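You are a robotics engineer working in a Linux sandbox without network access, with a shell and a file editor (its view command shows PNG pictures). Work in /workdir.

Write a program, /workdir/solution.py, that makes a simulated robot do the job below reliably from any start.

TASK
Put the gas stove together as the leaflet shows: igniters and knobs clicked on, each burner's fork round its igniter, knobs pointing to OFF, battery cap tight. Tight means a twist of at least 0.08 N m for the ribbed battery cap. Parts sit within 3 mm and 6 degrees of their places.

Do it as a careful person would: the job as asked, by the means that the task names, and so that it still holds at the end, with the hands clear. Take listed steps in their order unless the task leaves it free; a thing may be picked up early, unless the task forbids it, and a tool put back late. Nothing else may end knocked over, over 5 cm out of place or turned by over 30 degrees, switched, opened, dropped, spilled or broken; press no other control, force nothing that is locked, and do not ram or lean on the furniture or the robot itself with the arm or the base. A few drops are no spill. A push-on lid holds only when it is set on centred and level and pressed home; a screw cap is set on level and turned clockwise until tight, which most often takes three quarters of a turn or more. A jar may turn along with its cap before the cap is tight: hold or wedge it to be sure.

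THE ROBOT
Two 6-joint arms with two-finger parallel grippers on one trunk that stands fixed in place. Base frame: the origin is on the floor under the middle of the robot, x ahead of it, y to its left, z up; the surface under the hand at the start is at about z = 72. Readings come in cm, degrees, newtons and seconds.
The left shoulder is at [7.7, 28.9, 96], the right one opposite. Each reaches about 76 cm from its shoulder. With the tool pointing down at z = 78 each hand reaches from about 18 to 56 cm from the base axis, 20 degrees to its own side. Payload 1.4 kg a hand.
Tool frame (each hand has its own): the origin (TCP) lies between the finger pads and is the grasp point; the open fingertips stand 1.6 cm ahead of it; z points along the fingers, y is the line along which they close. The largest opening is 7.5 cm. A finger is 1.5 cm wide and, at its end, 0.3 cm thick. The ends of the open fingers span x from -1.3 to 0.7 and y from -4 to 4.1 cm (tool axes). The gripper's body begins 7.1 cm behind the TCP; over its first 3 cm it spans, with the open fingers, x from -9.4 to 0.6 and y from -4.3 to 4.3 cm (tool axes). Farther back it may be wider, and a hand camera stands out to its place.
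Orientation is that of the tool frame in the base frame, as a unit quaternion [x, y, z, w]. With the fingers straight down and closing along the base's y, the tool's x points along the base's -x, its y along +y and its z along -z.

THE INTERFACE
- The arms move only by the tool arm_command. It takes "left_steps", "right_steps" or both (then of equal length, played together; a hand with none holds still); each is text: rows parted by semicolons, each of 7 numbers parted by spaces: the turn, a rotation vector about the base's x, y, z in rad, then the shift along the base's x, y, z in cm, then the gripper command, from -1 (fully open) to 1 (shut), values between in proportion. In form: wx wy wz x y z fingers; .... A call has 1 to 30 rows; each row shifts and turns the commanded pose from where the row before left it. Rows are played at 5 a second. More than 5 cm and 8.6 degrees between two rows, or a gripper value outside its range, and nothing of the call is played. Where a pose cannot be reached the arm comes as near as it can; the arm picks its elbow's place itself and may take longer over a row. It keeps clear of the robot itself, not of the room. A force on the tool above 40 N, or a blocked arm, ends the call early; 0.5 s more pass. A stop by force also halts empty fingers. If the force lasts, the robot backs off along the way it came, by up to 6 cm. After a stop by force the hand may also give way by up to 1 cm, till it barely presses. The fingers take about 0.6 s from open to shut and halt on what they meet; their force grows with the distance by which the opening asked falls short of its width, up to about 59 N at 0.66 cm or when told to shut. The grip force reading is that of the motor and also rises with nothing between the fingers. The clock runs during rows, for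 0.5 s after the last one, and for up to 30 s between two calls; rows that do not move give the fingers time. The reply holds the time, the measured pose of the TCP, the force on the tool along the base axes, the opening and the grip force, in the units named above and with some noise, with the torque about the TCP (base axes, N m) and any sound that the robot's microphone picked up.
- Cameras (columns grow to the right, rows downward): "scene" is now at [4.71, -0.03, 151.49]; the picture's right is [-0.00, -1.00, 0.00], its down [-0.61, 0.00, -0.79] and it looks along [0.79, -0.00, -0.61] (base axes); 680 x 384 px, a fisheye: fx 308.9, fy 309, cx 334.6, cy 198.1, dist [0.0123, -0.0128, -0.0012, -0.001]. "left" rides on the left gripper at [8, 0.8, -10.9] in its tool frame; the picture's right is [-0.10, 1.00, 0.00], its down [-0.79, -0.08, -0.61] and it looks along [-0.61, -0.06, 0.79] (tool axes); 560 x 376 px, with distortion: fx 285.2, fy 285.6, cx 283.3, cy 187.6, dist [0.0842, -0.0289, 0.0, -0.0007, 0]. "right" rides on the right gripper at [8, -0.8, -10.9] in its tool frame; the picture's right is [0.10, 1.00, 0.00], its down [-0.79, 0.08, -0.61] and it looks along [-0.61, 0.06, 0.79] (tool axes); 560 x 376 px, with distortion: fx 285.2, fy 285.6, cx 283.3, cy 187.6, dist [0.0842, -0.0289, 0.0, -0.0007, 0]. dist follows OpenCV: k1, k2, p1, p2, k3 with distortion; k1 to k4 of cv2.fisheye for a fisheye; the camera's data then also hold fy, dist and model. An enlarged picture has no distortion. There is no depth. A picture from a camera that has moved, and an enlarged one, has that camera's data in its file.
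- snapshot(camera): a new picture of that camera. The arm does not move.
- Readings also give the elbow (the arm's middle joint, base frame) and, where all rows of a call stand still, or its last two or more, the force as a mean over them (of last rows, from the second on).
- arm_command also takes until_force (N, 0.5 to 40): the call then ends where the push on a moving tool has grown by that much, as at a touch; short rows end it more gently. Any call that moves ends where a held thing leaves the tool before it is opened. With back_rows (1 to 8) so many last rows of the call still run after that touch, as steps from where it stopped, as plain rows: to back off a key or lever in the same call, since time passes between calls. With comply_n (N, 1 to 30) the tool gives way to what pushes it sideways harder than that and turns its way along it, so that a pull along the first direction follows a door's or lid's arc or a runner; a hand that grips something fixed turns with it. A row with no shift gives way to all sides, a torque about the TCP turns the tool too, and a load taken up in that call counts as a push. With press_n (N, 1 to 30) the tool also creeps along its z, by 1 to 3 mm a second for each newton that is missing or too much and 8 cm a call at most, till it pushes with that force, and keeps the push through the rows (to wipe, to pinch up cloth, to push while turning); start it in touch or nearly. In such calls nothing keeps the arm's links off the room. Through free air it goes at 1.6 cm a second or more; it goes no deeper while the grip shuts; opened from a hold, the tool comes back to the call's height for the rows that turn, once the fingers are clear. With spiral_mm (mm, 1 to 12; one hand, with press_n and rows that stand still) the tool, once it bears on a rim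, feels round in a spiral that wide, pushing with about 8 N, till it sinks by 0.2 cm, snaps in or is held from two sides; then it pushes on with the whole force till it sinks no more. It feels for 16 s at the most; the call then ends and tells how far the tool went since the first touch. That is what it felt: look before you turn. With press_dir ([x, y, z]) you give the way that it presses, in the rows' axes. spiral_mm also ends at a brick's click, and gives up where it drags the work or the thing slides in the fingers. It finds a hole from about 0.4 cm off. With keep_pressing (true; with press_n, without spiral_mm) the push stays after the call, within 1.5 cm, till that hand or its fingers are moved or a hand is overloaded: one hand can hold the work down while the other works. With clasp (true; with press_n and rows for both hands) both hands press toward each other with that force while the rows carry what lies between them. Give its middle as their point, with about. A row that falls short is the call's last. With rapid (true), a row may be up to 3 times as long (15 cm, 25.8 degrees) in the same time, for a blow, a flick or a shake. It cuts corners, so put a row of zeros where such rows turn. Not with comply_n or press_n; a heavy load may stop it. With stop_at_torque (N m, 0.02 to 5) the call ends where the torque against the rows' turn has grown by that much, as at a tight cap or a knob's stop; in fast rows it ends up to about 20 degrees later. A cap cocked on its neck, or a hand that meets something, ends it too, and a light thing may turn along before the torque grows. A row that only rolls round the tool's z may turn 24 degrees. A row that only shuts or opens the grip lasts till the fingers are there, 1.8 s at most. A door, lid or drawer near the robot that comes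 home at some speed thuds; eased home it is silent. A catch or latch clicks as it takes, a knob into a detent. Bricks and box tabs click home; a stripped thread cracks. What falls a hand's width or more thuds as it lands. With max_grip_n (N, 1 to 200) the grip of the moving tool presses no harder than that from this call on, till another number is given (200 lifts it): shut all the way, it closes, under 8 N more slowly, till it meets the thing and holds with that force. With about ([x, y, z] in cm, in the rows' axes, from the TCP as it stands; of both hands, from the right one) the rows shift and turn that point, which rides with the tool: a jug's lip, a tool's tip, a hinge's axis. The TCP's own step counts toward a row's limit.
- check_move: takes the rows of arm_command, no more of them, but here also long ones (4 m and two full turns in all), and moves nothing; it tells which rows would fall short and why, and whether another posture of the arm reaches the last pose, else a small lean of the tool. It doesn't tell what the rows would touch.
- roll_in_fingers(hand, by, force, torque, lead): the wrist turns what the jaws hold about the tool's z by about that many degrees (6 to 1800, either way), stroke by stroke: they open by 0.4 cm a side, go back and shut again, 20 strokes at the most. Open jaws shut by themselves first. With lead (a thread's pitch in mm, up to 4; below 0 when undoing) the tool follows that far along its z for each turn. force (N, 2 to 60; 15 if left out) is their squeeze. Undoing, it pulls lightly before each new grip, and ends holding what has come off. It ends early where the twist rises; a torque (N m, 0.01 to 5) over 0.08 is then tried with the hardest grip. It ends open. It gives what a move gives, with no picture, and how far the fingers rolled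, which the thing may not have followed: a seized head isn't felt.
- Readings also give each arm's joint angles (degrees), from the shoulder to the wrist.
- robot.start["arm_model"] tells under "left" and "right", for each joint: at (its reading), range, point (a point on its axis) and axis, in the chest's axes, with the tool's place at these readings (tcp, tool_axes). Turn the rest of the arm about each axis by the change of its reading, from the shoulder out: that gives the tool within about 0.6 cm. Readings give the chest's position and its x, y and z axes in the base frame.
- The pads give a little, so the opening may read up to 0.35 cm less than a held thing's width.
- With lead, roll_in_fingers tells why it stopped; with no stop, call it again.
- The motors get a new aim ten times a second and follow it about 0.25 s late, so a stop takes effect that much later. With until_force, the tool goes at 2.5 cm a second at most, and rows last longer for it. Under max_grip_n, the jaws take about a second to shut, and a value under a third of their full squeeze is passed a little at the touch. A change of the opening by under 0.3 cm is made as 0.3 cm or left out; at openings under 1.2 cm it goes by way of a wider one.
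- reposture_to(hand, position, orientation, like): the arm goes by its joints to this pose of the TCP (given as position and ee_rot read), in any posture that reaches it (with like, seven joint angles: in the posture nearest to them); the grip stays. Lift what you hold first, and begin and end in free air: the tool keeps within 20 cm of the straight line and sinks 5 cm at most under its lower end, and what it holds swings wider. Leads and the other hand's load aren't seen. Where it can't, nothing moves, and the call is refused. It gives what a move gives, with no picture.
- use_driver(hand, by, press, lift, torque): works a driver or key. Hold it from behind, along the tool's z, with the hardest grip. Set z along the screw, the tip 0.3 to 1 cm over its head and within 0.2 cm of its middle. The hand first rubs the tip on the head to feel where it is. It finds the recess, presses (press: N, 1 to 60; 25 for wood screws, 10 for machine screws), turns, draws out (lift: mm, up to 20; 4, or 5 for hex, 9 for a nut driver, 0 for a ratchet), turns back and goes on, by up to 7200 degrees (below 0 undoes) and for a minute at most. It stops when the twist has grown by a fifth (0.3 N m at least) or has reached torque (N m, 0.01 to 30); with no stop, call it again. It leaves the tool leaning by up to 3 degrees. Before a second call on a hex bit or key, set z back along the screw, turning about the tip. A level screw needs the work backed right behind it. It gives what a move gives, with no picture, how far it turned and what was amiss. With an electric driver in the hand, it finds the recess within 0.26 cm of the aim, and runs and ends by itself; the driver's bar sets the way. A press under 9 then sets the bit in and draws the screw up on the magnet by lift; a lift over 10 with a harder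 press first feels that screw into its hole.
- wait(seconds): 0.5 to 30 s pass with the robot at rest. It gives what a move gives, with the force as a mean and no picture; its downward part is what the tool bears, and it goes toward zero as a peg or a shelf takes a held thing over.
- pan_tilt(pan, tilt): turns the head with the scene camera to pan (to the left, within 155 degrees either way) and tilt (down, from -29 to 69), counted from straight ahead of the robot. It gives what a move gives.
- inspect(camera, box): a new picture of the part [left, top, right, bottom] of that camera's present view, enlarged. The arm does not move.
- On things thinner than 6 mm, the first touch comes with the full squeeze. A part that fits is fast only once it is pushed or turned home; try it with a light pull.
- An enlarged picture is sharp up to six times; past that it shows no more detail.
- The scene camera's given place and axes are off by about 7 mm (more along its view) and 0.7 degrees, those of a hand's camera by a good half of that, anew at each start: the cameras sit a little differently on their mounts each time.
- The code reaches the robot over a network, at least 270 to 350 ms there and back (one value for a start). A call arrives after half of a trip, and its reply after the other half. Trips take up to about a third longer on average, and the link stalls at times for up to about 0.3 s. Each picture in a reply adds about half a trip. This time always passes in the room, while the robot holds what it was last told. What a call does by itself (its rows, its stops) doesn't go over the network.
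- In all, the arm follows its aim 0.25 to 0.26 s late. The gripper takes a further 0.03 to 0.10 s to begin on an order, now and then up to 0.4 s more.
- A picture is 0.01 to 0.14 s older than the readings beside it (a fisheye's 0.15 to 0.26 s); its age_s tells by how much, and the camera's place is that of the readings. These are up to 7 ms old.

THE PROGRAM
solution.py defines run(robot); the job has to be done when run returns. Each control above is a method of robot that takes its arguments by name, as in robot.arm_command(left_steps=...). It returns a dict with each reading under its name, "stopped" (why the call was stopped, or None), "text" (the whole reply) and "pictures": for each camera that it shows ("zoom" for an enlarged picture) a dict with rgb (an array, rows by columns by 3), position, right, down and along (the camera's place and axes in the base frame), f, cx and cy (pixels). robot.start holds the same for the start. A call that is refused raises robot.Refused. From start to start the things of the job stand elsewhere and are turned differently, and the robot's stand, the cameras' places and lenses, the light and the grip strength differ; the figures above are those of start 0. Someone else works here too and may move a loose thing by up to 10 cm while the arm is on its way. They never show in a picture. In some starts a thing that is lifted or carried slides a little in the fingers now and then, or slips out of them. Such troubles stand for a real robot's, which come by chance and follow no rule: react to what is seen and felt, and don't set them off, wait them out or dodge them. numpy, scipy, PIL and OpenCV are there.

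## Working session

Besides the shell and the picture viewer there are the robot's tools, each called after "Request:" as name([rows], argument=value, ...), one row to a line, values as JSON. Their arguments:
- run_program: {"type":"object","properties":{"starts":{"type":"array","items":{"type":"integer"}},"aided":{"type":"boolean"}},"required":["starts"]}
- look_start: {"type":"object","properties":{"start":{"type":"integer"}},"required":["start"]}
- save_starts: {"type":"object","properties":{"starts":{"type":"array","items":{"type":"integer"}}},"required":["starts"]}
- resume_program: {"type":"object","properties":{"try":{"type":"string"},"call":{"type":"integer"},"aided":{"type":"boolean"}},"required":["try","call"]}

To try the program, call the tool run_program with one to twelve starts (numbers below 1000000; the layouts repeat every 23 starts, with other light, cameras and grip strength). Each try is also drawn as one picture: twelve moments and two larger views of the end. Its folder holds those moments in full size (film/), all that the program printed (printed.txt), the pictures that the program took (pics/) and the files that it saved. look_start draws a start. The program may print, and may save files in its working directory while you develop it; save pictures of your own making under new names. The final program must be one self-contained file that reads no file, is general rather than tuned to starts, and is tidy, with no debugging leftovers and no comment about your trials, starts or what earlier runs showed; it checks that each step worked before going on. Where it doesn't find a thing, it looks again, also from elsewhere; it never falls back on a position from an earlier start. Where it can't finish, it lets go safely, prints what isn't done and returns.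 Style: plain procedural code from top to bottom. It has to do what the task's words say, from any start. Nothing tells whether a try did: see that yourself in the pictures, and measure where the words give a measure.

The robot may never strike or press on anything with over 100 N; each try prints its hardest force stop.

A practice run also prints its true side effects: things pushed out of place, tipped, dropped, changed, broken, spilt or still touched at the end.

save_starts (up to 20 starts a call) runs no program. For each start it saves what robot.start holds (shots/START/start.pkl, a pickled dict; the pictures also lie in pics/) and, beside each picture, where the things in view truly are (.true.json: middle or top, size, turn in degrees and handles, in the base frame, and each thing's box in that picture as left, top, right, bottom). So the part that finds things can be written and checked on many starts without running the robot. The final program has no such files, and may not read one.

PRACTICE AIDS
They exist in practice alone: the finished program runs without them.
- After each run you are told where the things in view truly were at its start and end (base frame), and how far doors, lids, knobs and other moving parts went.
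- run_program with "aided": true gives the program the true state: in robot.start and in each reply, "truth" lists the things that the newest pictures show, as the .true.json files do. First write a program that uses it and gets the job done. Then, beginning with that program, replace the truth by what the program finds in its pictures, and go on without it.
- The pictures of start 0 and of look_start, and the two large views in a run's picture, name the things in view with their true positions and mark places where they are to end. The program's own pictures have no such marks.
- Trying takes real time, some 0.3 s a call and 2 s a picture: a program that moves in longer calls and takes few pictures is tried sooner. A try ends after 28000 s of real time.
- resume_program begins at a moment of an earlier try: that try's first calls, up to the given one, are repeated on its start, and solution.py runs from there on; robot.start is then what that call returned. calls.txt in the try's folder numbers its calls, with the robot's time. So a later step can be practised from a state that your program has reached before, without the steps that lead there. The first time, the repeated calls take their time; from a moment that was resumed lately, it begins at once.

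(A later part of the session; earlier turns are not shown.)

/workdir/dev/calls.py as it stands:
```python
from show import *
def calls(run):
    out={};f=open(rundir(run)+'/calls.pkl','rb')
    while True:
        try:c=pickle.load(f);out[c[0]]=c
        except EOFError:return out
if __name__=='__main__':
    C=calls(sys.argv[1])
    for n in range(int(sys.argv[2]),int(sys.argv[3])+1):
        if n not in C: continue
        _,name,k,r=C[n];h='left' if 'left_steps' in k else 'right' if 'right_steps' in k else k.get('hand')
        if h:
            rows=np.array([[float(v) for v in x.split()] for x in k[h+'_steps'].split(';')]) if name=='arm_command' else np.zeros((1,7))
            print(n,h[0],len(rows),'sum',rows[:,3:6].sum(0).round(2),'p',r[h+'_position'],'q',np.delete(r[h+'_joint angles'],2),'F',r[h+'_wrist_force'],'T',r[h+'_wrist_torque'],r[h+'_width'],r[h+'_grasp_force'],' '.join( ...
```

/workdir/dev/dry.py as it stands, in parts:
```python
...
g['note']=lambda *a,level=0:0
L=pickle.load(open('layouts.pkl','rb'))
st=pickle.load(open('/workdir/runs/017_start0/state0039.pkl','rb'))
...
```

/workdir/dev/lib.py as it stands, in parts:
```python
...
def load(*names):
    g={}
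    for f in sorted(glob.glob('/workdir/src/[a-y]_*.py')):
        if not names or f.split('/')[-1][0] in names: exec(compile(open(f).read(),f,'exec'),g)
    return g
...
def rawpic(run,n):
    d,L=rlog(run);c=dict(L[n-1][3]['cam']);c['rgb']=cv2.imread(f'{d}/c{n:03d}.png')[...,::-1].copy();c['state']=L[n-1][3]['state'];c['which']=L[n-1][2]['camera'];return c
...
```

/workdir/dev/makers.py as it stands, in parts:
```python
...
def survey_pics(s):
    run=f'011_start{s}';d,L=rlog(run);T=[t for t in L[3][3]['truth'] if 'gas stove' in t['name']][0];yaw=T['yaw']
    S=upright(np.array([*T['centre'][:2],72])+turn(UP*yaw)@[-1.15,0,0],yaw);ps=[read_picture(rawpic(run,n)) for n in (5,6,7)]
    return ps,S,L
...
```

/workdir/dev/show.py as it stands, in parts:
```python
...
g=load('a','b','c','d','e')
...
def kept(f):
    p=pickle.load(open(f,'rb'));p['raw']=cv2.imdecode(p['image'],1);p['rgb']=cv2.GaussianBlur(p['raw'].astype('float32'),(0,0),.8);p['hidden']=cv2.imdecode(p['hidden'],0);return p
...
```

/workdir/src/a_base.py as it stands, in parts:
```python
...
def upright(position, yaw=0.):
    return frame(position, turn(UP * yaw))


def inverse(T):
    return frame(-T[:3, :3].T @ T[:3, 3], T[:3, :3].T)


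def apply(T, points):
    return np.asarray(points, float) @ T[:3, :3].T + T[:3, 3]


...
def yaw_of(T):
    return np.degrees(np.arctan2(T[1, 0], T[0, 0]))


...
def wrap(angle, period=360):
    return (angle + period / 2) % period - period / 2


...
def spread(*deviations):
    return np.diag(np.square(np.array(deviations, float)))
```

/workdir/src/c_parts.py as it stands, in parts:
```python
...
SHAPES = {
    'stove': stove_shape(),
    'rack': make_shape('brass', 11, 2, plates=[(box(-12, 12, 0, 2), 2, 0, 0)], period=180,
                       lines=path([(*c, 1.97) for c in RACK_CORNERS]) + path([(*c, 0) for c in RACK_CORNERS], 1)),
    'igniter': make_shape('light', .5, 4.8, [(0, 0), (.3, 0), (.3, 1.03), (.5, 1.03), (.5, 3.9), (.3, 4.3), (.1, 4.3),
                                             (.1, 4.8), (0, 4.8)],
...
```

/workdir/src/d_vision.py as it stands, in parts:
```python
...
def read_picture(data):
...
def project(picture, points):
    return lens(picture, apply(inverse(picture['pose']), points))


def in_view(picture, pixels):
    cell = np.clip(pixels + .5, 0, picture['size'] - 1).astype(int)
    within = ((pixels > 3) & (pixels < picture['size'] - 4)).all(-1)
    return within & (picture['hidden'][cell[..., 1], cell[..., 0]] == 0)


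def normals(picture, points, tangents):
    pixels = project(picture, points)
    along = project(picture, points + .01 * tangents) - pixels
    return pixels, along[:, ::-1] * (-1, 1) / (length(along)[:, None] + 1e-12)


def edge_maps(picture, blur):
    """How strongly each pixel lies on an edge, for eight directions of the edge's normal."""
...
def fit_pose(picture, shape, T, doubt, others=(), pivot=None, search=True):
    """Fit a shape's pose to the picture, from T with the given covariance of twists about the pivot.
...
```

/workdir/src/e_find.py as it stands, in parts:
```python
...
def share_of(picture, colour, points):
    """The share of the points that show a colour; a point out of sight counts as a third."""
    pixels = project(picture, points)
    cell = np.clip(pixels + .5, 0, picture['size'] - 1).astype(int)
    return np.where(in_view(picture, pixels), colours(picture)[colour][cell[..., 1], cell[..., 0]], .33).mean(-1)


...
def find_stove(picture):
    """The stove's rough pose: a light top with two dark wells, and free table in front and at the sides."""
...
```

```bash
cd /workdir; for s in 3 8; do sed -n '/^0|39/,$p' runs/021_start$s/notes.txt | grep -v "^[34]|" | sed 's/ \[[0-9.,]*\]$//' | cut -c3-130 ; done
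```

```text
39 ==  4 drip ring -1 t 204
39 plan drip ring False 40.76 left 52.00
41 thing drip ring 0.21 [0.1,-0.01,-0.01,0.1,-0.42,0.02] 0.02
41 SETBACK the drip ring is not where it was
46 ==  5 drip ring 1 t 228
46 plan drip ring False 33.79 left 52.00
49 thing drip ring 0.88 [0.33,0.55,1.79,0.2,0.18,-0.29] -0.27
51 thing drip ring 0.90 [0.05,0.09,-3.36,0.06,-0.04,-0.08] -0.35
57 settled 6 off 0.05 dz 0.02 turn [0.62,1.28,-3.35]
62 settled 5 off 0.16 dz 0.20 turn [1.67,0.63,-0.18]
62 down [-1.53,-0.55,0.18,-0.16,0.17,-0.22] [-2.9,4.6,1.5]
64 gripped 0.65 [-2.06,0.11,0.3,-0.07,0.38,0.27] nib 1.62
67 held 0.91
68 stove 0.97 [0.01,0.41,-0.4,-0.04,-0.22,0.11]
75 settled 6 off 0.09 dz 0.33 turn [-0.38,0.13,-0.18]
75    aimed off [0.06,-0.07,1.37] turn [0.47,-0.13,0.18] F [2.,-1.,-1.] w 0.64
78 stove 0.80 [0.05,0.57,-0.16,0.08,0.07,-0.11]
78    entered off [-0.26,-0.09,0.14] turn [1.09,1.51,0.88] F [-5.,0.,4.] w 0.64
83 stove 0.83 [0.04,0.29,-0.11,0.09,0.01,0.28]
84 seated drip ring 0.84 [-0.17,-0.03,0.,0.11,-0.09,0.01]
84 ==  18 pan support -1 t 364
84 plan pan support False 46.07 left 25.00
86 thing pan support 0.96 [0.3,0.1,-0.02,0.3,0.33,0.12] 0.15
88 thing pan support 0.93 [0.08,0.04,-0.06,-0.02,0.,-0.01] 0.14
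88 settled 0 off 0.15 dz 0.19 turn [-0.01,0.43,0.03]
88 down [-0.05,-0.25,-0.03,0.08,-0.06,-0.19]
90 gripped 0.58 [-0.12,-0.35,-0.12,-0.35,-0.04,-0.5] nib 3.18
94 held 0.93 [0.05,0.13,-0.01,-0.04,-0.02,-0.02]
95 stove 0.79 [-0.32,-0.27,0.09,0.21,-0.17,0.45]
103 settled 7 off 0.07 dz 0.06 turn [-0.51,-0.12,-0.]
103    aimed off [0.14,0.08,0.99] turn [0.49,-0.28,0.] F [2.,-0.,-3.] w 0.58
106 stove 0.88 [-0.24,-0.,0.11,0.08,-0.16,0.04]
106    entered off [-0.11,0.1,0.03] turn [0.32,0.76,0.02] F [-4.,1.,-2.] w 0.58
111 stove 0.86 [-0.27,-0.15,0.15,0.14,-0.14,0.34]
112 seated pan support 0.89 [0.1,-0.19,0.01,-0.08,-0.02,-0.07]
112 ==  19 pan support 1 t 473
112 plan pan support False 43.64 right 25.00
115 thing pan support 0.96 [-0.31,0.18,-0.31,-0.18,-0.47,0.04] 0.03
117 thing pan support 0.94 [-0.12,0.04,-0.01,0.01,-0.,0.01] 0.05
118 settled 1 off 0.04 dz 0.17 turn [-0.67,0.22,0.03]
118 down [0.7,-0.04,-0.03,-0.07,0.04,-0.16] [3.2,-0.5,0.5]
120 gripped 0.58 [0.58,-0.51,-0.1,-0.17,0.01,-0.18] nib 3.55
123 held 0.88 [-0.39,-0.16,0.06,-0.,0.,-0.09]
124 stove 0.75 [0.29,-0.18,0.19,0.05,0.2,0.19]
135 settled 9 off 0.26 dz -0.09 turn [0.14,-0.22,0.54]
135    aimed off [0.28,0.02,1.15] turn [0.16,-1.06,0.] F [5.,2.,-2.] w 0.58
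138 stove 0.84 [0.19,0.03,-0.05,0.07,-0.02,0.08]
138    entered off [-0.02,0.04,-0.04] turn [-0.06,-0.06,0.05] F [-1.,0.,1.] w 0.58
143 stove 0.81 [0.18,-0.06,-0.11,0.09,-0.05,0.26]
144 seated pan support 0.85 [0.08,0.23,-0.09,-0.03,-0.04,-0.08]
144 ==  end t 620
39 ==  2 mixer tube -1 t 210
39 plan mixer tube False 21.68 left 20.00
41 thing mixer tube 0.91 [-0.04,0.19,-4.46,0.14,0.61,-0.02] 0.57
43 thing mixer tube 0.94 [0.28,0.31,0.92,-0.01,-0.01,-0.04] 0.52
44 settled 1 off 0.10 dz -0.06 turn
44 down [-0.64,-0.31,-0.93,-0.06,-0.03,0.05]
46 gripped 1.68 [-0.73,0.55,-0.73,-0.01,0.05,0.1] nib 2.39
49 held 0.99 [-0.11,0.41,0.04,-0.08,0.02,-0.03]
50 stove 0.96 [0.09,0.01,0.12,0.22,0.02,0.06]
53 settled 2 off 0.04 dz 0.15 turn [0.08,-0.11,0.]
53    aimed off [0.12,0.03,2.4] turn [-0.1,-0.38,-0.] F [-2.,0.,-0.] w 1.68
56 stove 0.95 [0.08,0.13,0.07,0.17,0.02,-0.02]
56    entered off [-0.03,0.01,1.2] turn [0.09,0.42,0.08] F [-1.,1.,2.] w 1.68
58    lowered off [0.06,0.03,-0.1] turn [0.07,0.25,0.19] F [5.,-1.,6.] w 1.68
63 stove 0.95 [-0.03,-0.1,0.08,0.25,-0.04,0.27]
64 seated mixer tube 0.90 [-1.6,0.71,0.01,-0.03,-0.05,-0.06]
64 ==  6 large burner head -1 t 298
64 plan large burner head False 64.98 left 30.00
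66 thing large burner head 0.73 [-0.4,-0.12,-2.16,0.08,-0.15,0.04] 0.02
68 thing large burner head 0.25 [-0.02,0.12,0.21,-0.02,0.02,0.27] 0.29
78 settled 9 off 0.19 dz -0.46 turn [1.73,-0.46,-0.33]
79 down [-1.46,-0.43,0.32,0.15,0.15,0.81] [-6.9,-1.4,6.7]
80 STOP stopped in row 1 (left hand): the held thing left the tool; the commanded pose is now the measured one
80 SETBACK stopped in row 1 (left hand): the held thing left the tool; the commanded pose is now the measured one
85 ==  8 large flame ring -1 t 369
85 plan large flame ring False 26.43 left 25.00
87 thing large flame ring 0.72 [-0.08,0.21,-3.14,-0.04,-0.09,0.02] 0.03
89 thing large flame ring 0.74 [-0.03,0.06,-0.24,-0.05,0.04,-0.02] 0.01
90 settled 1 off 0.06 dz 0.01 turn [-0.5,0.1,-0.43]
91 down [0.35,0.11,0.36,-0.05,0.,-0.04] [-1.7,0.9,5.2]
93 gripped 5.50 [0.37,-0.08,0.2,-0.07,0.15,-0.07] nib -0.09
96 held 0.62 [0.6,-0.16,-0.28,0.06,0.01,-0.01]
97 stove 0.94 [0.1,-0.01,0.21,0.18,0.11,0.04]
101 settled 3 off 0.06 dz 0.01 turn [-0.49,-0.04,-0.14]
101    aimed off [0.22,-0.,1.09] turn [0.46,-0.47,0.14] F [-2.,-0.,-2.] w 5.50
104 stove 0.94 [0.11,0.02,-0.04,0.1,-0.1,-0.01]
104    entered off [-0.44,0.18,-0.77] turn [0.64,1.74,0.32] F [-2.,0.,1.] w 5.50
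109 stove 0.97 [0.03,-0.13,0.01,0.16,-0.09,0.27]
110 seated large flame ring 0.24 [-1.2,0.56,-0.03,-0.17,0.05,1.16]
110 ==  10 large burner cap -1 t 461
110 plan large burner cap False 32.09 left 25.00
112 thing large burner cap 0.82 [-0.18,0.58,-0.34,-0.15,-0.21,0.08] 0.09
114 thing large burner cap 0.76 [0.2,-0.14,0.09,-0.03,-0.15,0.02] 0.10
115 settled 1 off 0.08 dz 0.05 turn [0.37,-0.1,0.29]
116 down [-0.44,0.22,-0.12,-0.11,0.12,-0.03] [-1.1,-0.5,6.3]
118 gripped 5.80 [-0.22,-0.39,-0.22,-0.14,-0.16,-0.11] nib -0.16
121 held 0.85 [0.13,-0.38,-0.07,0.03,0.02,0.03]
122 stove 0.95 [0.05,-0.,0.08,0.15,0.04,0.05]
129 settled 6 off 0.05 dz -0.00 turn [-0.51,0.09,-0.29]
129    aimed off [0.11,0.02,1.1] turn [0.51,-0.61,0.29] F [-3.,1.,-2.] w 5.80
132 stove 0.95 [0.06,0.06,0.04,0.12,-0.02,0.01]
132    entered off [-0.41,0.07,-0.67] turn [0.6,1.27,0.34] F [0.,0.,0.] w 5.80
137 stove 0.97 [0.04,-0.12,0.04,0.14,-0.05,0.26]
138 seated large burner cap 0.59 [-0.76,-2.12,-0.05,-0.,-0.15,-1.4]
138 ==  end t 554
```

```bash
cd /workdir; sed -n '/^0|97/,$p' runs/021_start1/notes.txt | grep -v "^[34]|" | grep -v "stove 0" | cut -c3-130;  sed -n '/^0|39/,$p' runs/021_start0/notes.txt | grep -v "^[34]|" | grep -v "stove 0" | cut -c3-150
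```

```text
97 ==  15 knob -1 t 427
97 plan knob True 52.72 left 25.00
100 thing knob 0.73 [-0.44,-0.29,-3.93,0.17,0.06,0.03] 0.05
102 thing knob 0.74 [-0.16,0.17,-0.52,-0.02,-0.03,-0.02] 0.03
103 settled 1 off 0.03 dz -0.24 turn [0.69,-0.08,-0.6]
104 down [-0.68,0.1,0.56,0.12,-0.03,0.06] [-5.,-1.1,5.5]
106 gripped 3.36 [0.06,0.19,0.58,0.17,-0.21,-0.02] nib 0.05
112 ==  fetched t 498
112 plan knob False 20.17 left 15.00
114 thing knob 0.84 [-0.26,-0.03,2.38,0.17,-0.16,-0.] 6.19
116 thing knob 0.71 [-0.04,-0.02,0.31,-0.01,-0.21,-0.05] 6.14
118 settled 2 off 0.18 dz -0.07 turn [0.93,-0.74,1.12]
118 down [-0.94,0.66,-1.12,-0.14,-0.01,0.07] [-2.9,0.6,-0.4]
120 gripped 1.00 [-0.76,-0.87,-0.77,-0.18,-0.12,0.21] nib 1.21
123 held 0.87 [-0.1,0.53,0.93,-0.07,0.,-0.05]
129 settled 4 off 0.02 dz -0.02 turn [0.26,-0.68,0.11]
129    aimed off [0.17,-0.01,1.52] turn [-0.46,-0.15,-0.11] F [-5.,2.,-0.] w 1.00
132    entered off [-0.07,0.1,0.75] turn [-0.61,0.6,0.05] F [-6.,1.,4.] w 1.00
137 settled 2 off 0.05 dz 0.21 turn [0.25,-0.3,0.17]
137    aimed off [0.08,-0.01,1.29] turn [-0.33,-0.24,-0.17] F [-2.,0.,0.] w 1.00
140    entered off [-0.18,0.02,0.35] turn [-0.36,0.7,-0.01] F [-8.,2.,3.] w 1.00
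142    pushed 16 off [-0.12,-0.03,0.45] turn [-0.32,0.6,-0.12] F [-4.,1.,1.] w 1.00
144 HEARD heard: snap
144    pushed 20 off [-0.07,-0.03,0.31] turn [-0.32,0.6,-0.12] F [0.,-1.,0.] w 1.00
150 seated knob 0.76 [-0.21,-0.2,0.79,-0.03,-0.01,0.09]
150 ==  16 knob 1 t 628
150 plan knob True 100.01 right 53.00
154 thing knob 0.72 [-0.25,-0.11,-1.16,0.09,-0.17,-0.04] -0.02
156 thing knob 0.26 [0.1,-0.06,-0.,-0.08,-0.04,0.01] -0.01
157 settled 1 off 0.18 dz 0.00 turn [-0.21,0.,-0.02]
158 down [0.2,0.31,0.16,-0.18,0.16,-0.21] [-4.1,-0.6,4.7]
160 gripped 3.32 [0.38,-0.08,-0.16,-0.19,-0.34,-0.05] nib -0.18
166 ==  fetched t 698
166 plan knob False 32.75 right 20.00
168 thing knob 0.82 [-0.01,0.04,-3.35,0.17,-0.,-0.01] 6.19
170 thing knob 0.77 [-0.11,-0.11,-0.42,0.03,0.23,-0.04] 6.15
171 settled 1 off 0.16 dz 0.09 turn [-0.36,-0.06,-0.45]
171 down [0.32,0.16,0.45,-0.08,-0.17,-0.09] [0.3,-0.3,0.8]
173 gripped 1.00 [0.36,-0.16,0.45,-0.1,0.15,-0.01] nib 1.01
176 held 0.94 [0.3,0.56,-0.26,-0.06,-0.,-0.07]
180 settled 2 off 0.05 dz -0.08 turn [0.49,0.29,-0.16]
180    aimed off [0.23,0.05,1.58] turn [-0.54,-0.78,0.16] F [0.,-0.,0.] w 1.00
183    entered off [0.01,-0.07,0.7] turn [-0.49,0.12,0.05] F [-5.,-3.,4.] w 1.00
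185    pushed 16 off [-0.01,-0.17,0.34] turn [-0.38,0.18,0.01] F [-1.,-0.,2.] w 1.00
187    pushed 20 off [0.01,-0.12,0.32] turn [-0.38,0.18,0.01] F [-2.,-1.,3.] w 1.00
189 HEARD heard: snap
189    pushed 24 off [0.01,-0.02,0.22] turn [-0.3,0.14,0.14] F [-8.,-4.,-4.] w 1.00
195 seated knob 0.77 [-0.44,0.39,-0.73,-0.,-0.01,0.09]
195 ==  end t 796
39 ==  14 battery 0 t 210
39 plan battery False 20.24 left 20.00
41 thing battery 0.83 [-0.03,-0.1,-3.5,0.57,-1.83,-0.02] 0.56
43 thing battery 0.85 [-0.06,-0.03,1.31,-0.13,-0.25,0.01] 0.57
44 settled 1 off 0.08 dz 0.15 turn [0.56,-0.4,1.56]
44 down [-0.43,0.58,-1.56,0.01,0.13,-0.15] [-0.2,0.5,0.2]
46 gripped 1.33 [-1.08,-0.24,-1.24,-0.12,-0.08,-0.12] nib 3.25
49 held 0.92 [0.07,0.29,-0.03,0.02,-0.01,-0.]
53 settled 2 off 0.06 dz -0.06 turn [-0.,-0.12,0.1]
53    aimed off [0.27,0.01,4.46] turn [-0.05,-0.63,-0.1] F [4.,-1.,-1.] w 1.33
56    entered off [-0.,0.01,2.88] turn [-0.1,0.6,-0.1] F [1.,-1.,2.] w 1.33
58    lowered off [-0.02,-0.01,0.76] turn [-0.1,0.47,-0.16] F [-1.,1.,5.] w 1.33
64 seated battery 0.77 [0.26,0.06,-0.06,-0.03,0.04,0.09]
64 ==  16 knob 1 t 302
64 plan knob False 70.28 right 30.00
67 thing knob 0.78 [-0.12,-0.09,-3.48,0.47,-0.05,0.07] 0.08
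69 thing knob 0.74 [-0.12,-0.09,-0.14,0.09,0.05,0.11] 0.19
79 settled 9 off 0.10 dz -0.29 turn [-0.89,-0.12,-0.25]
79 down [0.74,-0.66,0.19,0.42,0.05,1.04] [-10.6,0.4,1.3]
81 gripped 1.02 [0.68,0.77,-0.01,0.66,0.05,0.48] nib 1.79
84 held 0.18 [-1.17,0.24,-1.08,0.03,0.03,-0.03]
89 settled 3 off 0.05 dz 0.14 turn [-0.38,-0.55,-0.03]
89    aimed off [0.14,0.05,1.36] turn [0.61,-0.18,0.03] F [1.,1.,-0.] w 1.02
92    entered off [-0.16,0.03,0.47] turn [0.49,0.84,-0.01] F [-4.,-2.,4.] w 1.02
94    pushed 16 off [-0.07,0.05,0.65] turn [0.5,0.6,0.06] F [0.,2.,3.] w 1.02
96    pushed 20 off [-0.07,0.,0.65] turn [0.38,0.53,-0.08] F [-0.,1.,3.] w 1.02
98    pushed 24 off [-0.06,0.02,0.66] turn [0.32,0.4,-0.08] F [1.,0.,2.] w 1.02
100    pushed 28 off [-0.06,0.07,0.62] turn [0.41,0.35,-0.05] F [-2.,-1.,2.] w 1.02
102    pushed 32 off [-0.06,-0.02,0.66] turn [0.32,0.4,-0.08] F [-4.,-2.,2.] w 1.02
104 STOP stopped in row 8 (right hand): the arm was blocked; the commanded pose is now the measured one
104    pushed 36 off [-0.16,0.23,0.45] turn [0.52,0.46,0.2] F [-3.,-3.,4.] w 1.02
111 seated knob 0.43 [1.54,0.95,3.24,-0.06,0.03,0.54]
111 ==  17 battery cap 0 t 487
111 plan battery cap True 70.18 right 56.00
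113 thing battery cap 0.55 [0.16,0.38,-0.72,0.41,0.07,0.17] 0.18
115 thing battery cap 0.72 [-0.19,-0.23,3.51,0.03,-0.02,0.01] 0.19
124 settled 9 off 0.01 dz 0.20 turn [-0.49,0.17,3.45]
124 down [0.49,-0.01,-3.45,-0.04,0.04,-0.2] [-0.2,0.1,-0.9]
126 gripped 2.92 [-2.59,-0.07,-2.34,-0.29,-0.04,-0.17] nib 1.27
132 ==  fetched t 562
132 plan battery cap False 20.17 left 20.00
136 thing battery cap 0.55 [-0.22,0.06,0.81,0.18,0.06,0.01] 6.22
138 thing battery cap 0.70 [0.21,-0.06,0.16,0.06,0.25,0.] 6.22
148 settled 9 off 1.35 dz -0.83 turn [-5.73,1.2,1.03]
148 down [7.67,-1.53,-0.51,0.23,-0.88,0.53] [-1.5,1.6,-0.2]
150 gripped 2.86 [6.33,-1.47,-3.1,0.82,0.76,0.46] nib 1.61
153 held 0.65 [0.33,-0.77,-0.25,-0.06,-0.02,-0.13]
165 settled 9 off 0.07 dz -0.11 turn [-3.4,-1.,-0.56]
165    aimed off [-0.05,-0.08,1.04] turn [2.64,2.17,0.51] F [3.,-0.,-0.] w 2.82
168    entered off [0.07,0.09,0.68] turn [3.29,2.68,0.5] F [-4.,2.,6.] w 2.82
181 settled 9 off 0.37 dz 0.04 turn [-4.48,2.21,-0.06]
181    aimed off [-0.12,-0.,1.31] turn [5.08,-0.73,0.18] F [-6.,5.,-0.] w 2.79
184    entered off [-0.32,0.07,0.62] turn [5.94,0.31,0.07] F [-5.,4.,6.] w 2.86
187 settled 0 off 0.05 dz 0.01 turn [-1.06,0.31,-0.27]
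187    aimed off [0.35,-0.01,1.33] turn [1.05,-0.45,0.27] F [-2.,1.,1.] w 2.86
190    entered off [0.36,-0.23,0.72] turn [1.42,-0.01,0.07] F [-6.,4.,7.] w 2.82
192    lowered off [0.4,-0.26,0.72] turn [2.21,-0.31,0.04] F [1.,-1.,7.] w 2.82
193 ==  before screw t 775
206 settled 9 off 0.13 dz 0.27 turn [-6.24,4.17,-0.54]
208 stroke from [2.78,-0.13,2.35,-1.62,8.89,0.57] 3.16 [-0.04,0.01,-0.06]
209 stroke 0 4 lag [1.67,-1.18,0.71,-0.19,0.17,-0.44] [0.02,-0.05,0.1] [1.6,-1.4,1.4] 2.92
214 settled 1 off 0.09 dz 0.04 turn [-1.27,1.09,-0.55]
216 stroke from [0.58,-0.47,1.33,-0.95,2.5,0.53] 2.65 [-0.02,0.11,-0.03]
217 stroke 1 4 lag [1.78,-1.71,0.98,0.03,0.16,-0.05] [0.04,-0.03,0.08] [5.7,-3.6,4.2] 2.58
219 STOP stopped in row 1 (left hand): the held thing left the tool; the commanded pose is now the measured one
219 SETBACK stopped in row 1 (left hand): the held thing left the tool; the commanded pose is now the measured one
224 ==  end t 882
```

```bash
cd /workdir/dev; python show.py 21_start8 4 350 66:c 68:c 68:r 81:r 87:c 96:c; cp /tmp/m.png /tmp/m1.png;  python show.py 21_start0 5 280 67:c 69:c 84:c 90:c 111:c 113:c 115:c 136:c 138:c 153:c 166:c 169:c 191:c 210:c 218:c; ls ../runs/021_start0/k01[3-9]* | xargs -n1 basename | tr '\n' ' '; python calls.py 21_start0 137 149 | cut -c1-190;  grep "^3|1[34]" ../runs/021_start0/notes.txt
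```

```text
k0136_43.pkl k0138_44.pkl k0153_45.pkl k0154_46.pkl k0166_47.pkl k0168_48.pkl k0169_49.pkl k0182_50.pkl k0184_51.pkl k0185_52.pkl k0188_53.pkl k0190_54.pkl k0191_55.pkl k0193_56.pkl 137 l 6 sum [ 0.46  1.04 -3.79] p [50.56, 9.5, 80.63] q [24.8 49.2 74.  38.7 90.6  1.4] F [-0.4, -1.4, 1.9] T [0.04, 0.12, -0.06] 5.1 0.1 stops so far: 1
139 l 3 sum [ 0.14 -1.08  1.49] p [50.35, 9.91, 80.83] q [25.1 49.2 73.5 40.2 92.6  1.4] F [-5.1, 3.6, 0.8] T [0.1, -0.03, -0.01] 5.1 0.1 stops so far: 1
140 l 5 sum [-0.21  0.42  0.21] p [50.7, 9.36, 81.43] q [25.4 48.7 73.1 39.8 92.1  1. ] F [-5.7, 3.0, 0.5] T [-0.01, -0.06, -0.06] 5.1 0.1 stops so far: 1
141 l 3 sum [ 0.35 -0.55  0.6 ] p [50.76, 9.18, 81.43] q [25.3 48.7 73.2 39.4 91.5  1.1] F [-5.6, 2.1, 0.6] T [-0.05, -0.06, -0.02] 5.1 0.1 stops so far: 1
142 l 3 sum [ 0.06 -0.18  0.  ] p [50.76, 8.48, 81.59] q [26.  48.5 73.3 38.7 91.1  1.1] F [-4.8, 1.3, -0.5] T [-0.01, -0.04, -0.08] 5.1 0.1 stops so far: 1
143 l 5 sum [ 0.   -0.7   0.16] p [50.8, 7.82, 81.75] q [26.4 48.4 73.1 38.2 90.5  1. ] F [-4.5, 1.1, 0.0] T [0.03, -0.08, -0.1] 5.1 0.1 stops so far: 1
144 l 5 sum [ 0.04 -0.66  0.16] p [50.88, 7.15, 82.43] q [27.  47.9 72.7 38.1 90.3  0.9] F [-7.0, 3.0, -0.6] T [-0.06, -0.04, -0.1] 5.1 0.1 stops so far: 1
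145 l 3 sum [ 0.08 -0.67  0.68] p [50.95, 7.44, 82.32] q [27.3 48.4 72.  38.9 92.2  0.9] F [-3.2, 2.1, 0.1] T [0.06, -0.07, -0.04] 5.1 0.3 stops so far: 1
146 l 3 sum [ 0.07  0.29 -0.11] p [51.29, 7.84, 82.22] q [27.4 49.1 70.9 39.6 94.2  0.9] F [-3.6, 2.1, 0.0] T [0.08, -0.07, 0.02] 5.1 0.3 stops so far: 1
147 l 5 sum [ 0.34  0.4  -0.1 ] p [51.0, 8.57, 81.47] q [27.4 50.7 69.3 42.  96.1  0.9] F [-2.0, 1.2, -1.4] T [0.05, 0.04, -0.04] 5.1 0.0 stops so far: 1
148 l 3 sum [-0.29  0.73 -0.75] p [50.83, 9.24, 81.18] q [27.5 51.5 68.7 43.5 98.   0.9] F [-1.5, 1.6, -0.2] T [0.07, 0.05, 0.01] 5.1 0.1 stops so far: 1
149 l 1 sum [0. 0. 0.] p [50.81, 8.99, 81.27] q [27.5 51.5 68.5 43.5 97.4  0.9] F [-1.3, 1.7, -0.4] T [0.06, 0.0, -0.07] 2.86 16.4 stops so far: 1
3|139 pulse [0.,-0.,0.,0.51,1.84,0.] [0.35,-0.04,-0.55,1.63,2.03,0.06]
3|140 pulse [-0.84,-0.64,1.6,-2.,-1.89,-0.71] [0.27,-0.55,-0.25,-0.63,-0.52,-0.43]
3|141 pulse [-1.16,-0.24,2.,-1.74,-1.71,-0.38] [-0.06,-0.06,0.15,-0.47,-0.61,0.15]
3|142 pulse [-1.19,-0.19,2.,-1.44,-1.28,-0.52] [0.63,-0.18,0.06,-0.68,-0.29,0.05]
3|143 pulse [-1.74,-0.,2.,-0.86,-1.05,-0.53] [0.43,0.01,-0.28,-0.41,-0.75,-0.2]
3|144 pulse [-1.82,-0.1,2.,-0.45,-0.34,-0.28] [0.6,-0.57,-0.41,-0.03,-0.12,0.]
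3|145 pulse [0.,0.46,0.,0.63,2.,0.] [0.28,0.45,-0.64,0.74,1.82,-0.06]
3|146 pulse [0.,0.52,0.,0.66,2.,0.] [0.11,0.69,-1.,0.6,2.11,-0.01]
3|147 pulse [0.,0.65,0.,0.99,2.,0.] [0.03,1.64,-1.51,2.37,1.88,0.02]
3|148 pulse [0.,0.55,0.,0.94,2.,0.] [0.07,0.76,-0.74,1.55,1.99,0.]
```

View /tmp/m1.png

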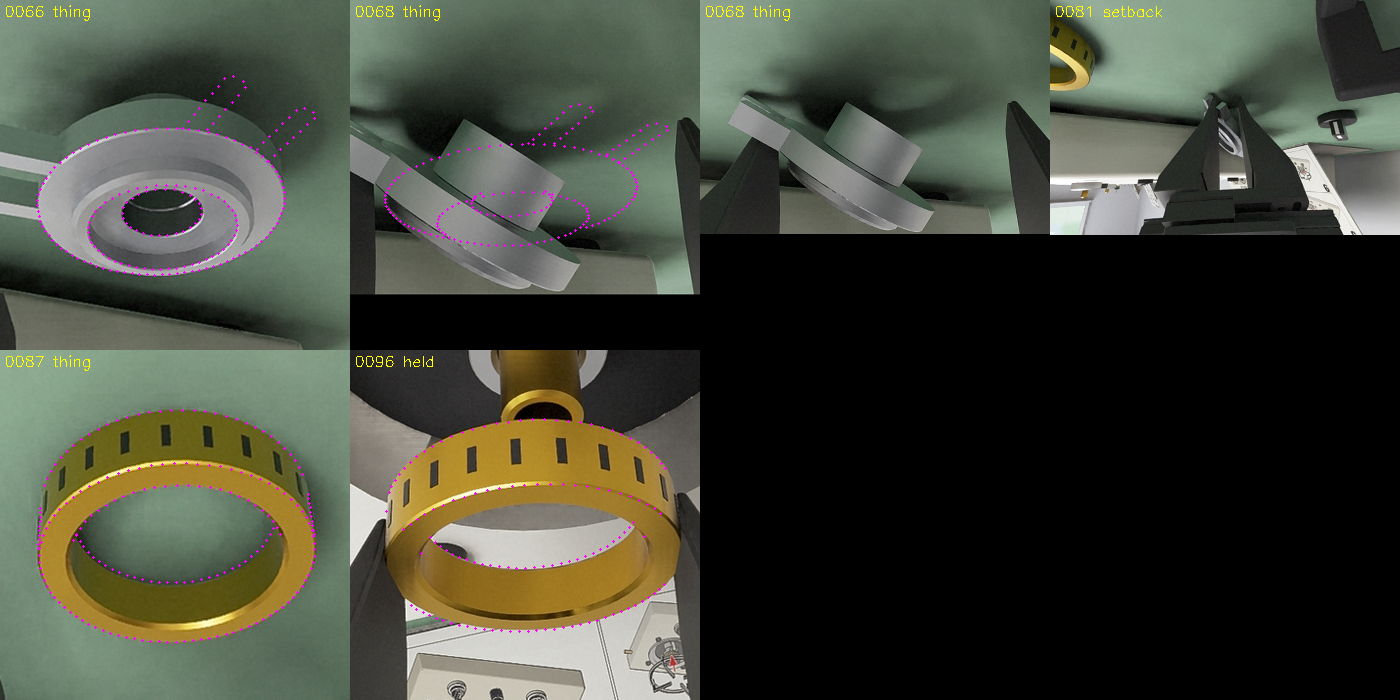

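View /tmp/m.png

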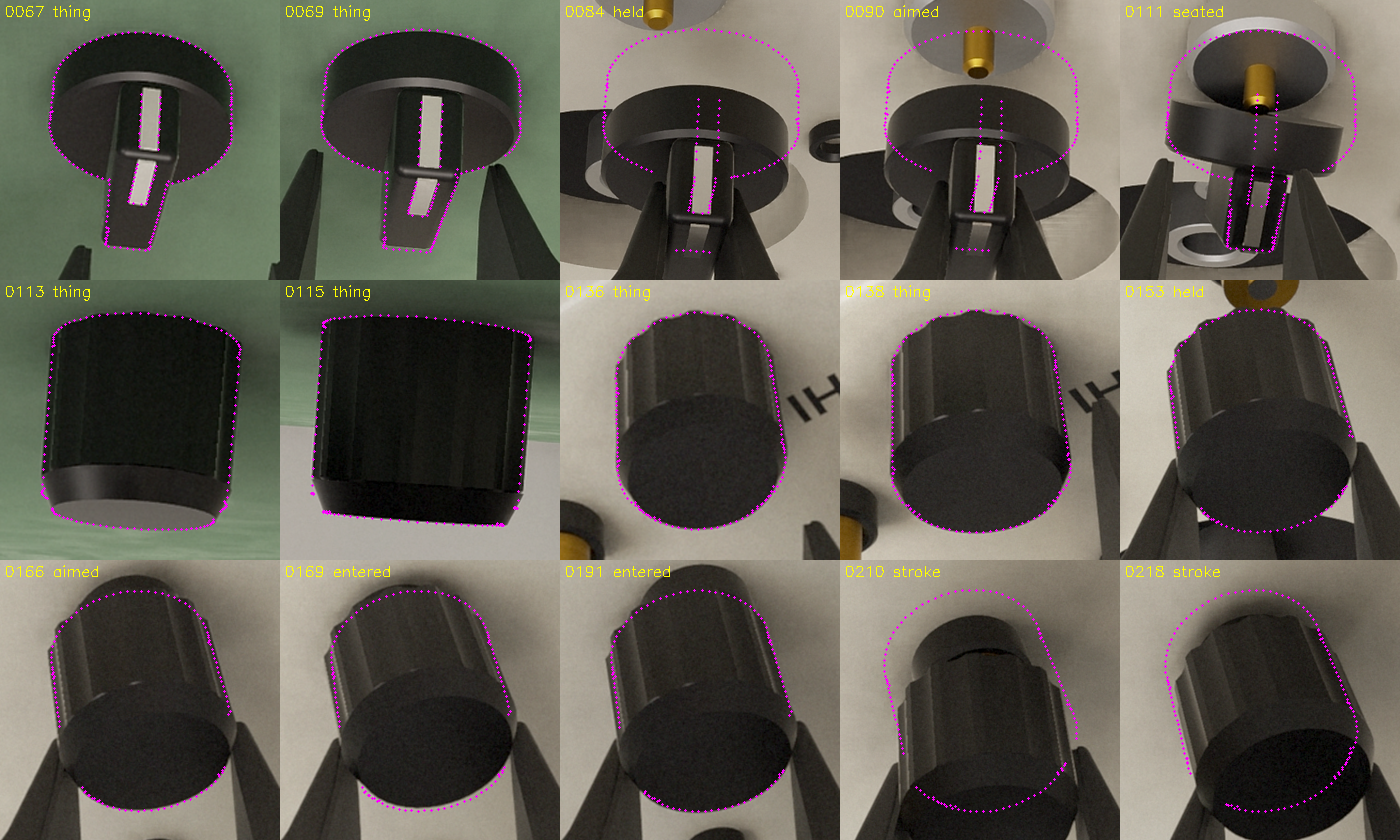

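```bash
cd /workdir/dev; sed -n '/def survey_pics/,$p' makers.py; cat > t20.py <<'E'
from show import *
import makers
globals().update({k:v for k,v in g.items() if not k.startswith('__')})
def fork_turn(picture,kind,T):
    r=SHAPES[kind]['radius'];out=[]
    y=-r-np.linspace(.15,1.3,6)
    prongs=np.array([(x,b,2.3) for x in(-.85,.85) for b in y]);gaps=np.array([(x,b,2.3) for x in(-1.6,0,1.6) for b in y])
    sides=np.array([(x,b,2.3) for x in(-1.08,-.62,.62,1.08) for b in y])
    maps=edge_maps(picture,1.5)
    for yaw in np.arange(0,360,3):
        U=T@upright((0,0,0),yaw);px,ac=normals(picture,apply(U,sides),np.tile(U[:3,1],(len(sides),1)))
        layer=np.round(np.arctan2(ac[:,1],ac[:,0])/(np.pi/8)).astype(int)%8;cell=np.clip(px+.5,0,picture['size']-1).astype(int)
        e=np.where(in_view(picture,px),maps[layer,cell[:,1],cell[:,0]],.06).mean()
        out.append((e,share_of(picture,'light',apply(U,prongs))-share_of(picture,'light',apply(U,gaps))*.5,yaw_of(U)))
    return np.array(out)
L=pickle.load(open('layouts.pkl','rb'))
def top(o,sc):
    i=sc.argmax();rest=sc[np.abs(wrap(o[:,2]-o[i,2]))>25].max();return f'{o[i,2]:.0f}({sc[i]:.2f}/{rest:.2f})'
for s,(S,th) in L.items():
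    ps,_,_=makers.survey_pics(s);w=read_picture(rawpic(f'011_start{s}',4));m,T=find_stove(w);T2,q,_=fit_pose(ps[1],SHAPES['stove'],T,spread(.8,.8,3,1.2,1.2,1));E=S@inverse(T2)
    tr={t['name']:t['yaw'] for f in glob.glob(f'/workdir/shots/{s}/pics/*.true.json') for t in json.load(open(f))['things']}
    for p in ps:p['pose']=E@p['pose']
    for t in th:
        if t['kind'].endswith('head'):
            r=[]
            for p in ps:
                if in_view(p,project(p,t['pose'][:3,3][None]))[0]: o=fork_turn(p,t['kind'],t['pose']);r+=[top(o,o[:,0]),top(o,o[:,1]),top(o,o[:,0]+o[:,1]/2),'|']
            print(s,t['kind'][:5],'true',tr.get(t['kind']),'was',round(yaw_of(t['pose'])),*r)
p=kept(glob.glob('/workdir/runs/021_start8/k0066*')[0]);o=fork_turn(p,*p['items'][0]);print(top(o,o[:,0]),top(o,o[:,1]))
E
python t20.py
```

```text
def survey_pics(s):
    run=f'011_start{s}';d,L=rlog(run);T=[t for t in L[3][3]['truth'] if 'gas stove' in t['name']][0];yaw=T['yaw']
    S=upright(np.array([*T['centre'][:2],72])+turn(UP*yaw)@[-1.15,0,0],yaw);ps=[read_picture(rawpic(run,n)) for n in (5,6,7)]
    return ps,S,L
def plate_lines(P,half,yaw,closed=False):
    R=turn(UP*yaw);L=[((a[0],s*half,a[1]),(b[0],s*half,b[1])) for a,b in zip(P,P[1:]) for s in (1,-1)]+[((a,-half,z),(a,half,z)) for a,z in P[1:-1]]
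    return [(R@a,R@b,0) for a,b in L]
def knob(r,hb,fl,ft,sw,sl,z1,z2,s0,h=2.6):
    P=[(-fl,hb),(-fl,h),(fl,h),(fl,hb)];L=plate_lines(P,ft,90)
    for s in (sw,-sw): L+=[((s,-sl,h+.01),(s,-s0,h+.01),None),((s,-fl-.03,z1),(s,-fl-.03,z2),None)]
    L+=[((-sw,-s0,h+.01),(sw,-s0,h+.01),None)]
    return make_shape('black',1.8,2.6,[(0,0),(r,0),(r,hb),(0,hb)],[([(-fl,.5),(-fl,h),(fl,h),(fl,.5)],ft,90,0)],R_((r,0,0),(r,hb,0)),R_((r,0,hb)),L,period=360)
def support(ro,ri,z0,z1,pi,pt,za,zb,po,pn,fr,fo=7.849,h=4.9):
    P=[(po,z1),(po,h),(pi,h),(pi,za),(pn,zb),(pn,z1)];L=[];pl=[];W=[];Rg=R_((ro,z0,0),(ro,z1,0),(ri,z0,0),(ri,z1,0))
    for y in (45,135,225,315):
        L+=plate_lines(P,pt,y);pl+=[(P,pt,y,0),([(fo-.3,0),(fo+.3,0),(fo+.3,z1),(fo-.3,z1)],.3,y,0)];x,v=fo*np.cos(np.radians(y)),fo*np.sin(np.radians(y));W.append((x,v,fr,.3,z0))
    return make_shape('black',6.5,4.9,[(ri,z0),(ro,z0),(ro,z1),(ri,z1)],pl,Rg,W,L,period=90)
def igniter(r,z1,rt,z2,z0=.8,rp=.28,h=4.8):
    return make_shape('white',.5,h,[(0,0),(rp,0),(rp,z0),(r,z0),(r,z1),(rt,z2),(.1,z2),(.1,h),(0,h)],rings=R_((r,z0,1),(rt,z2,-1)),walls=R_((r,z0,z1),(.09,z2+.1,h)))
def rack(a,b,h):
    P=[(-a,-b),(a,-b),(a,b),(-a,b),(-a,-b)]
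    return make_shape('brass',11,1.8,plates=[([(-a,0),(a,0),(a,h),(-a,h)],b,0,0)],lines=[((*p,z),(*q,z),s) for p,q in zip(P,P[1:]) for z,s in ((0,1),(h,-1))],period=180)
0 small true -82.0 was -82 -82(0.74/0.26) -82(1.00/0.42) -82(1.24/0.47) |
0 large true -64.0 was -122 -65(0.76/0.27) -65(1.00/0.47) -65(1.26/0.51) | -65(0.74/0.25) -65(1.00/0.53) -65(1.24/0.50) |
1 small true -113.0 was -113 -113(0.79/0.24) -113(1.00/0.42) -113(1.29/0.40) | -113(0.78/0.27) -116(1.00/0.42) -116(1.25/0.42) |
1 large true -80.0 was 148 -80(0.79/0.26) -83(1.00/0.50) -80(1.29/0.47) |
2 large true -90.0 was -91 -88(0.69/0.21) -91(1.00/0.42) -88(1.18/0.44) | -88(0.67/0.19) -91(1.00/0.47) -88(1.17/0.37) |
2 small true -82.0 was -119 -83(0.77/0.30) -83(1.00/0.33) -83(1.27/0.43) |
3 large true None was -78 -78(0.81/0.32) -78(1.00/0.42) -78(1.31/0.53) | -78(0.80/0.27) -78(1.00/0.42) -78(1.30/0.46) |
3 small true -90.0 was -89 -89(0.72/0.27) -89(1.00/0.33) -89(1.22/0.44) |
4 large true -93.0 was -94 -94(0.81/0.35) -94(1.00/0.42) -94(1.31/0.55) | -91(0.65/0.21) -91(0.81/0.39) -91(1.05/0.36) |
4 small true -71.0 was -3 -72(0.76/0.36) -72(1.00/0.42) -72(1.26/0.51) | -72(0.77/0.37) -72(0.92/0.42) -72(1.23/0.53) |
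5 small true -88.0 was -88 -88(0.70/0.22) -88(1.00/0.49) -88(1.20/0.44) | -88(0.69/0.24) -88(0.97/0.47) -88(1.18/0.47) |
5 large true -110.0 was -111 -111(0.70/0.23) -111(0.97/0.42) -111(1.19/0.41) | -111(0.70/0.19) -111(1.00/0.50) -111(1.20/0.43) |
6 large true -89.0 was -90 -90(0.77/0.24) -90(1.00/0.47) -90(1.27/0.45) | -90(0.76/0.21) -90(1.00/0.42) -90(1.26/0.41) |
6 small true -101.0 was 157 -101(0.78/0.23) -104(1.00/0.44) -101(1.28/0.44) | -101(0.78/0.33) -104(1.00/0.33) -101(1.28/0.49) |
7 small true -89.0 was -122 -89(0.73/0.37) -89(1.00/0.42) -89(1.23/0.45) | -89(0.74/0.40) -89(0.92/0.33) -89(1.19/0.43) |
7 large true -98.0 was -124 -100(0.78/0.30) -100(1.00/0.42) -100(1.28/0.50) | -100(0.42/0.27) -97(0.57/0.23) -100(0.69/0.44) |
8 large true -79.0 was -145 -79(0.78/0.25) -82(1.00/0.47) -79(1.28/0.47) | -76(0.61/0.26) -79(0.94/0.44) -79(1.06/0.38) |
8 small true -78.0 was 154 -80(0.76/0.27) -80(0.97/0.42) -80(1.24/0.48) |
10 small true -80.0 was -80 -80(0.78/0.25) -80(1.00/0.42) -80(1.28/0.46) |
10 large true -92.0 was -94 -94(0.66/0.39) -94(0.97/0.56) -94(1.14/0.60) | -94(0.65/0.36) -94(0.97/0.44) -94(1.13/0.57) |
-80(0.65/0.36) -80(1.00/0.42)
```

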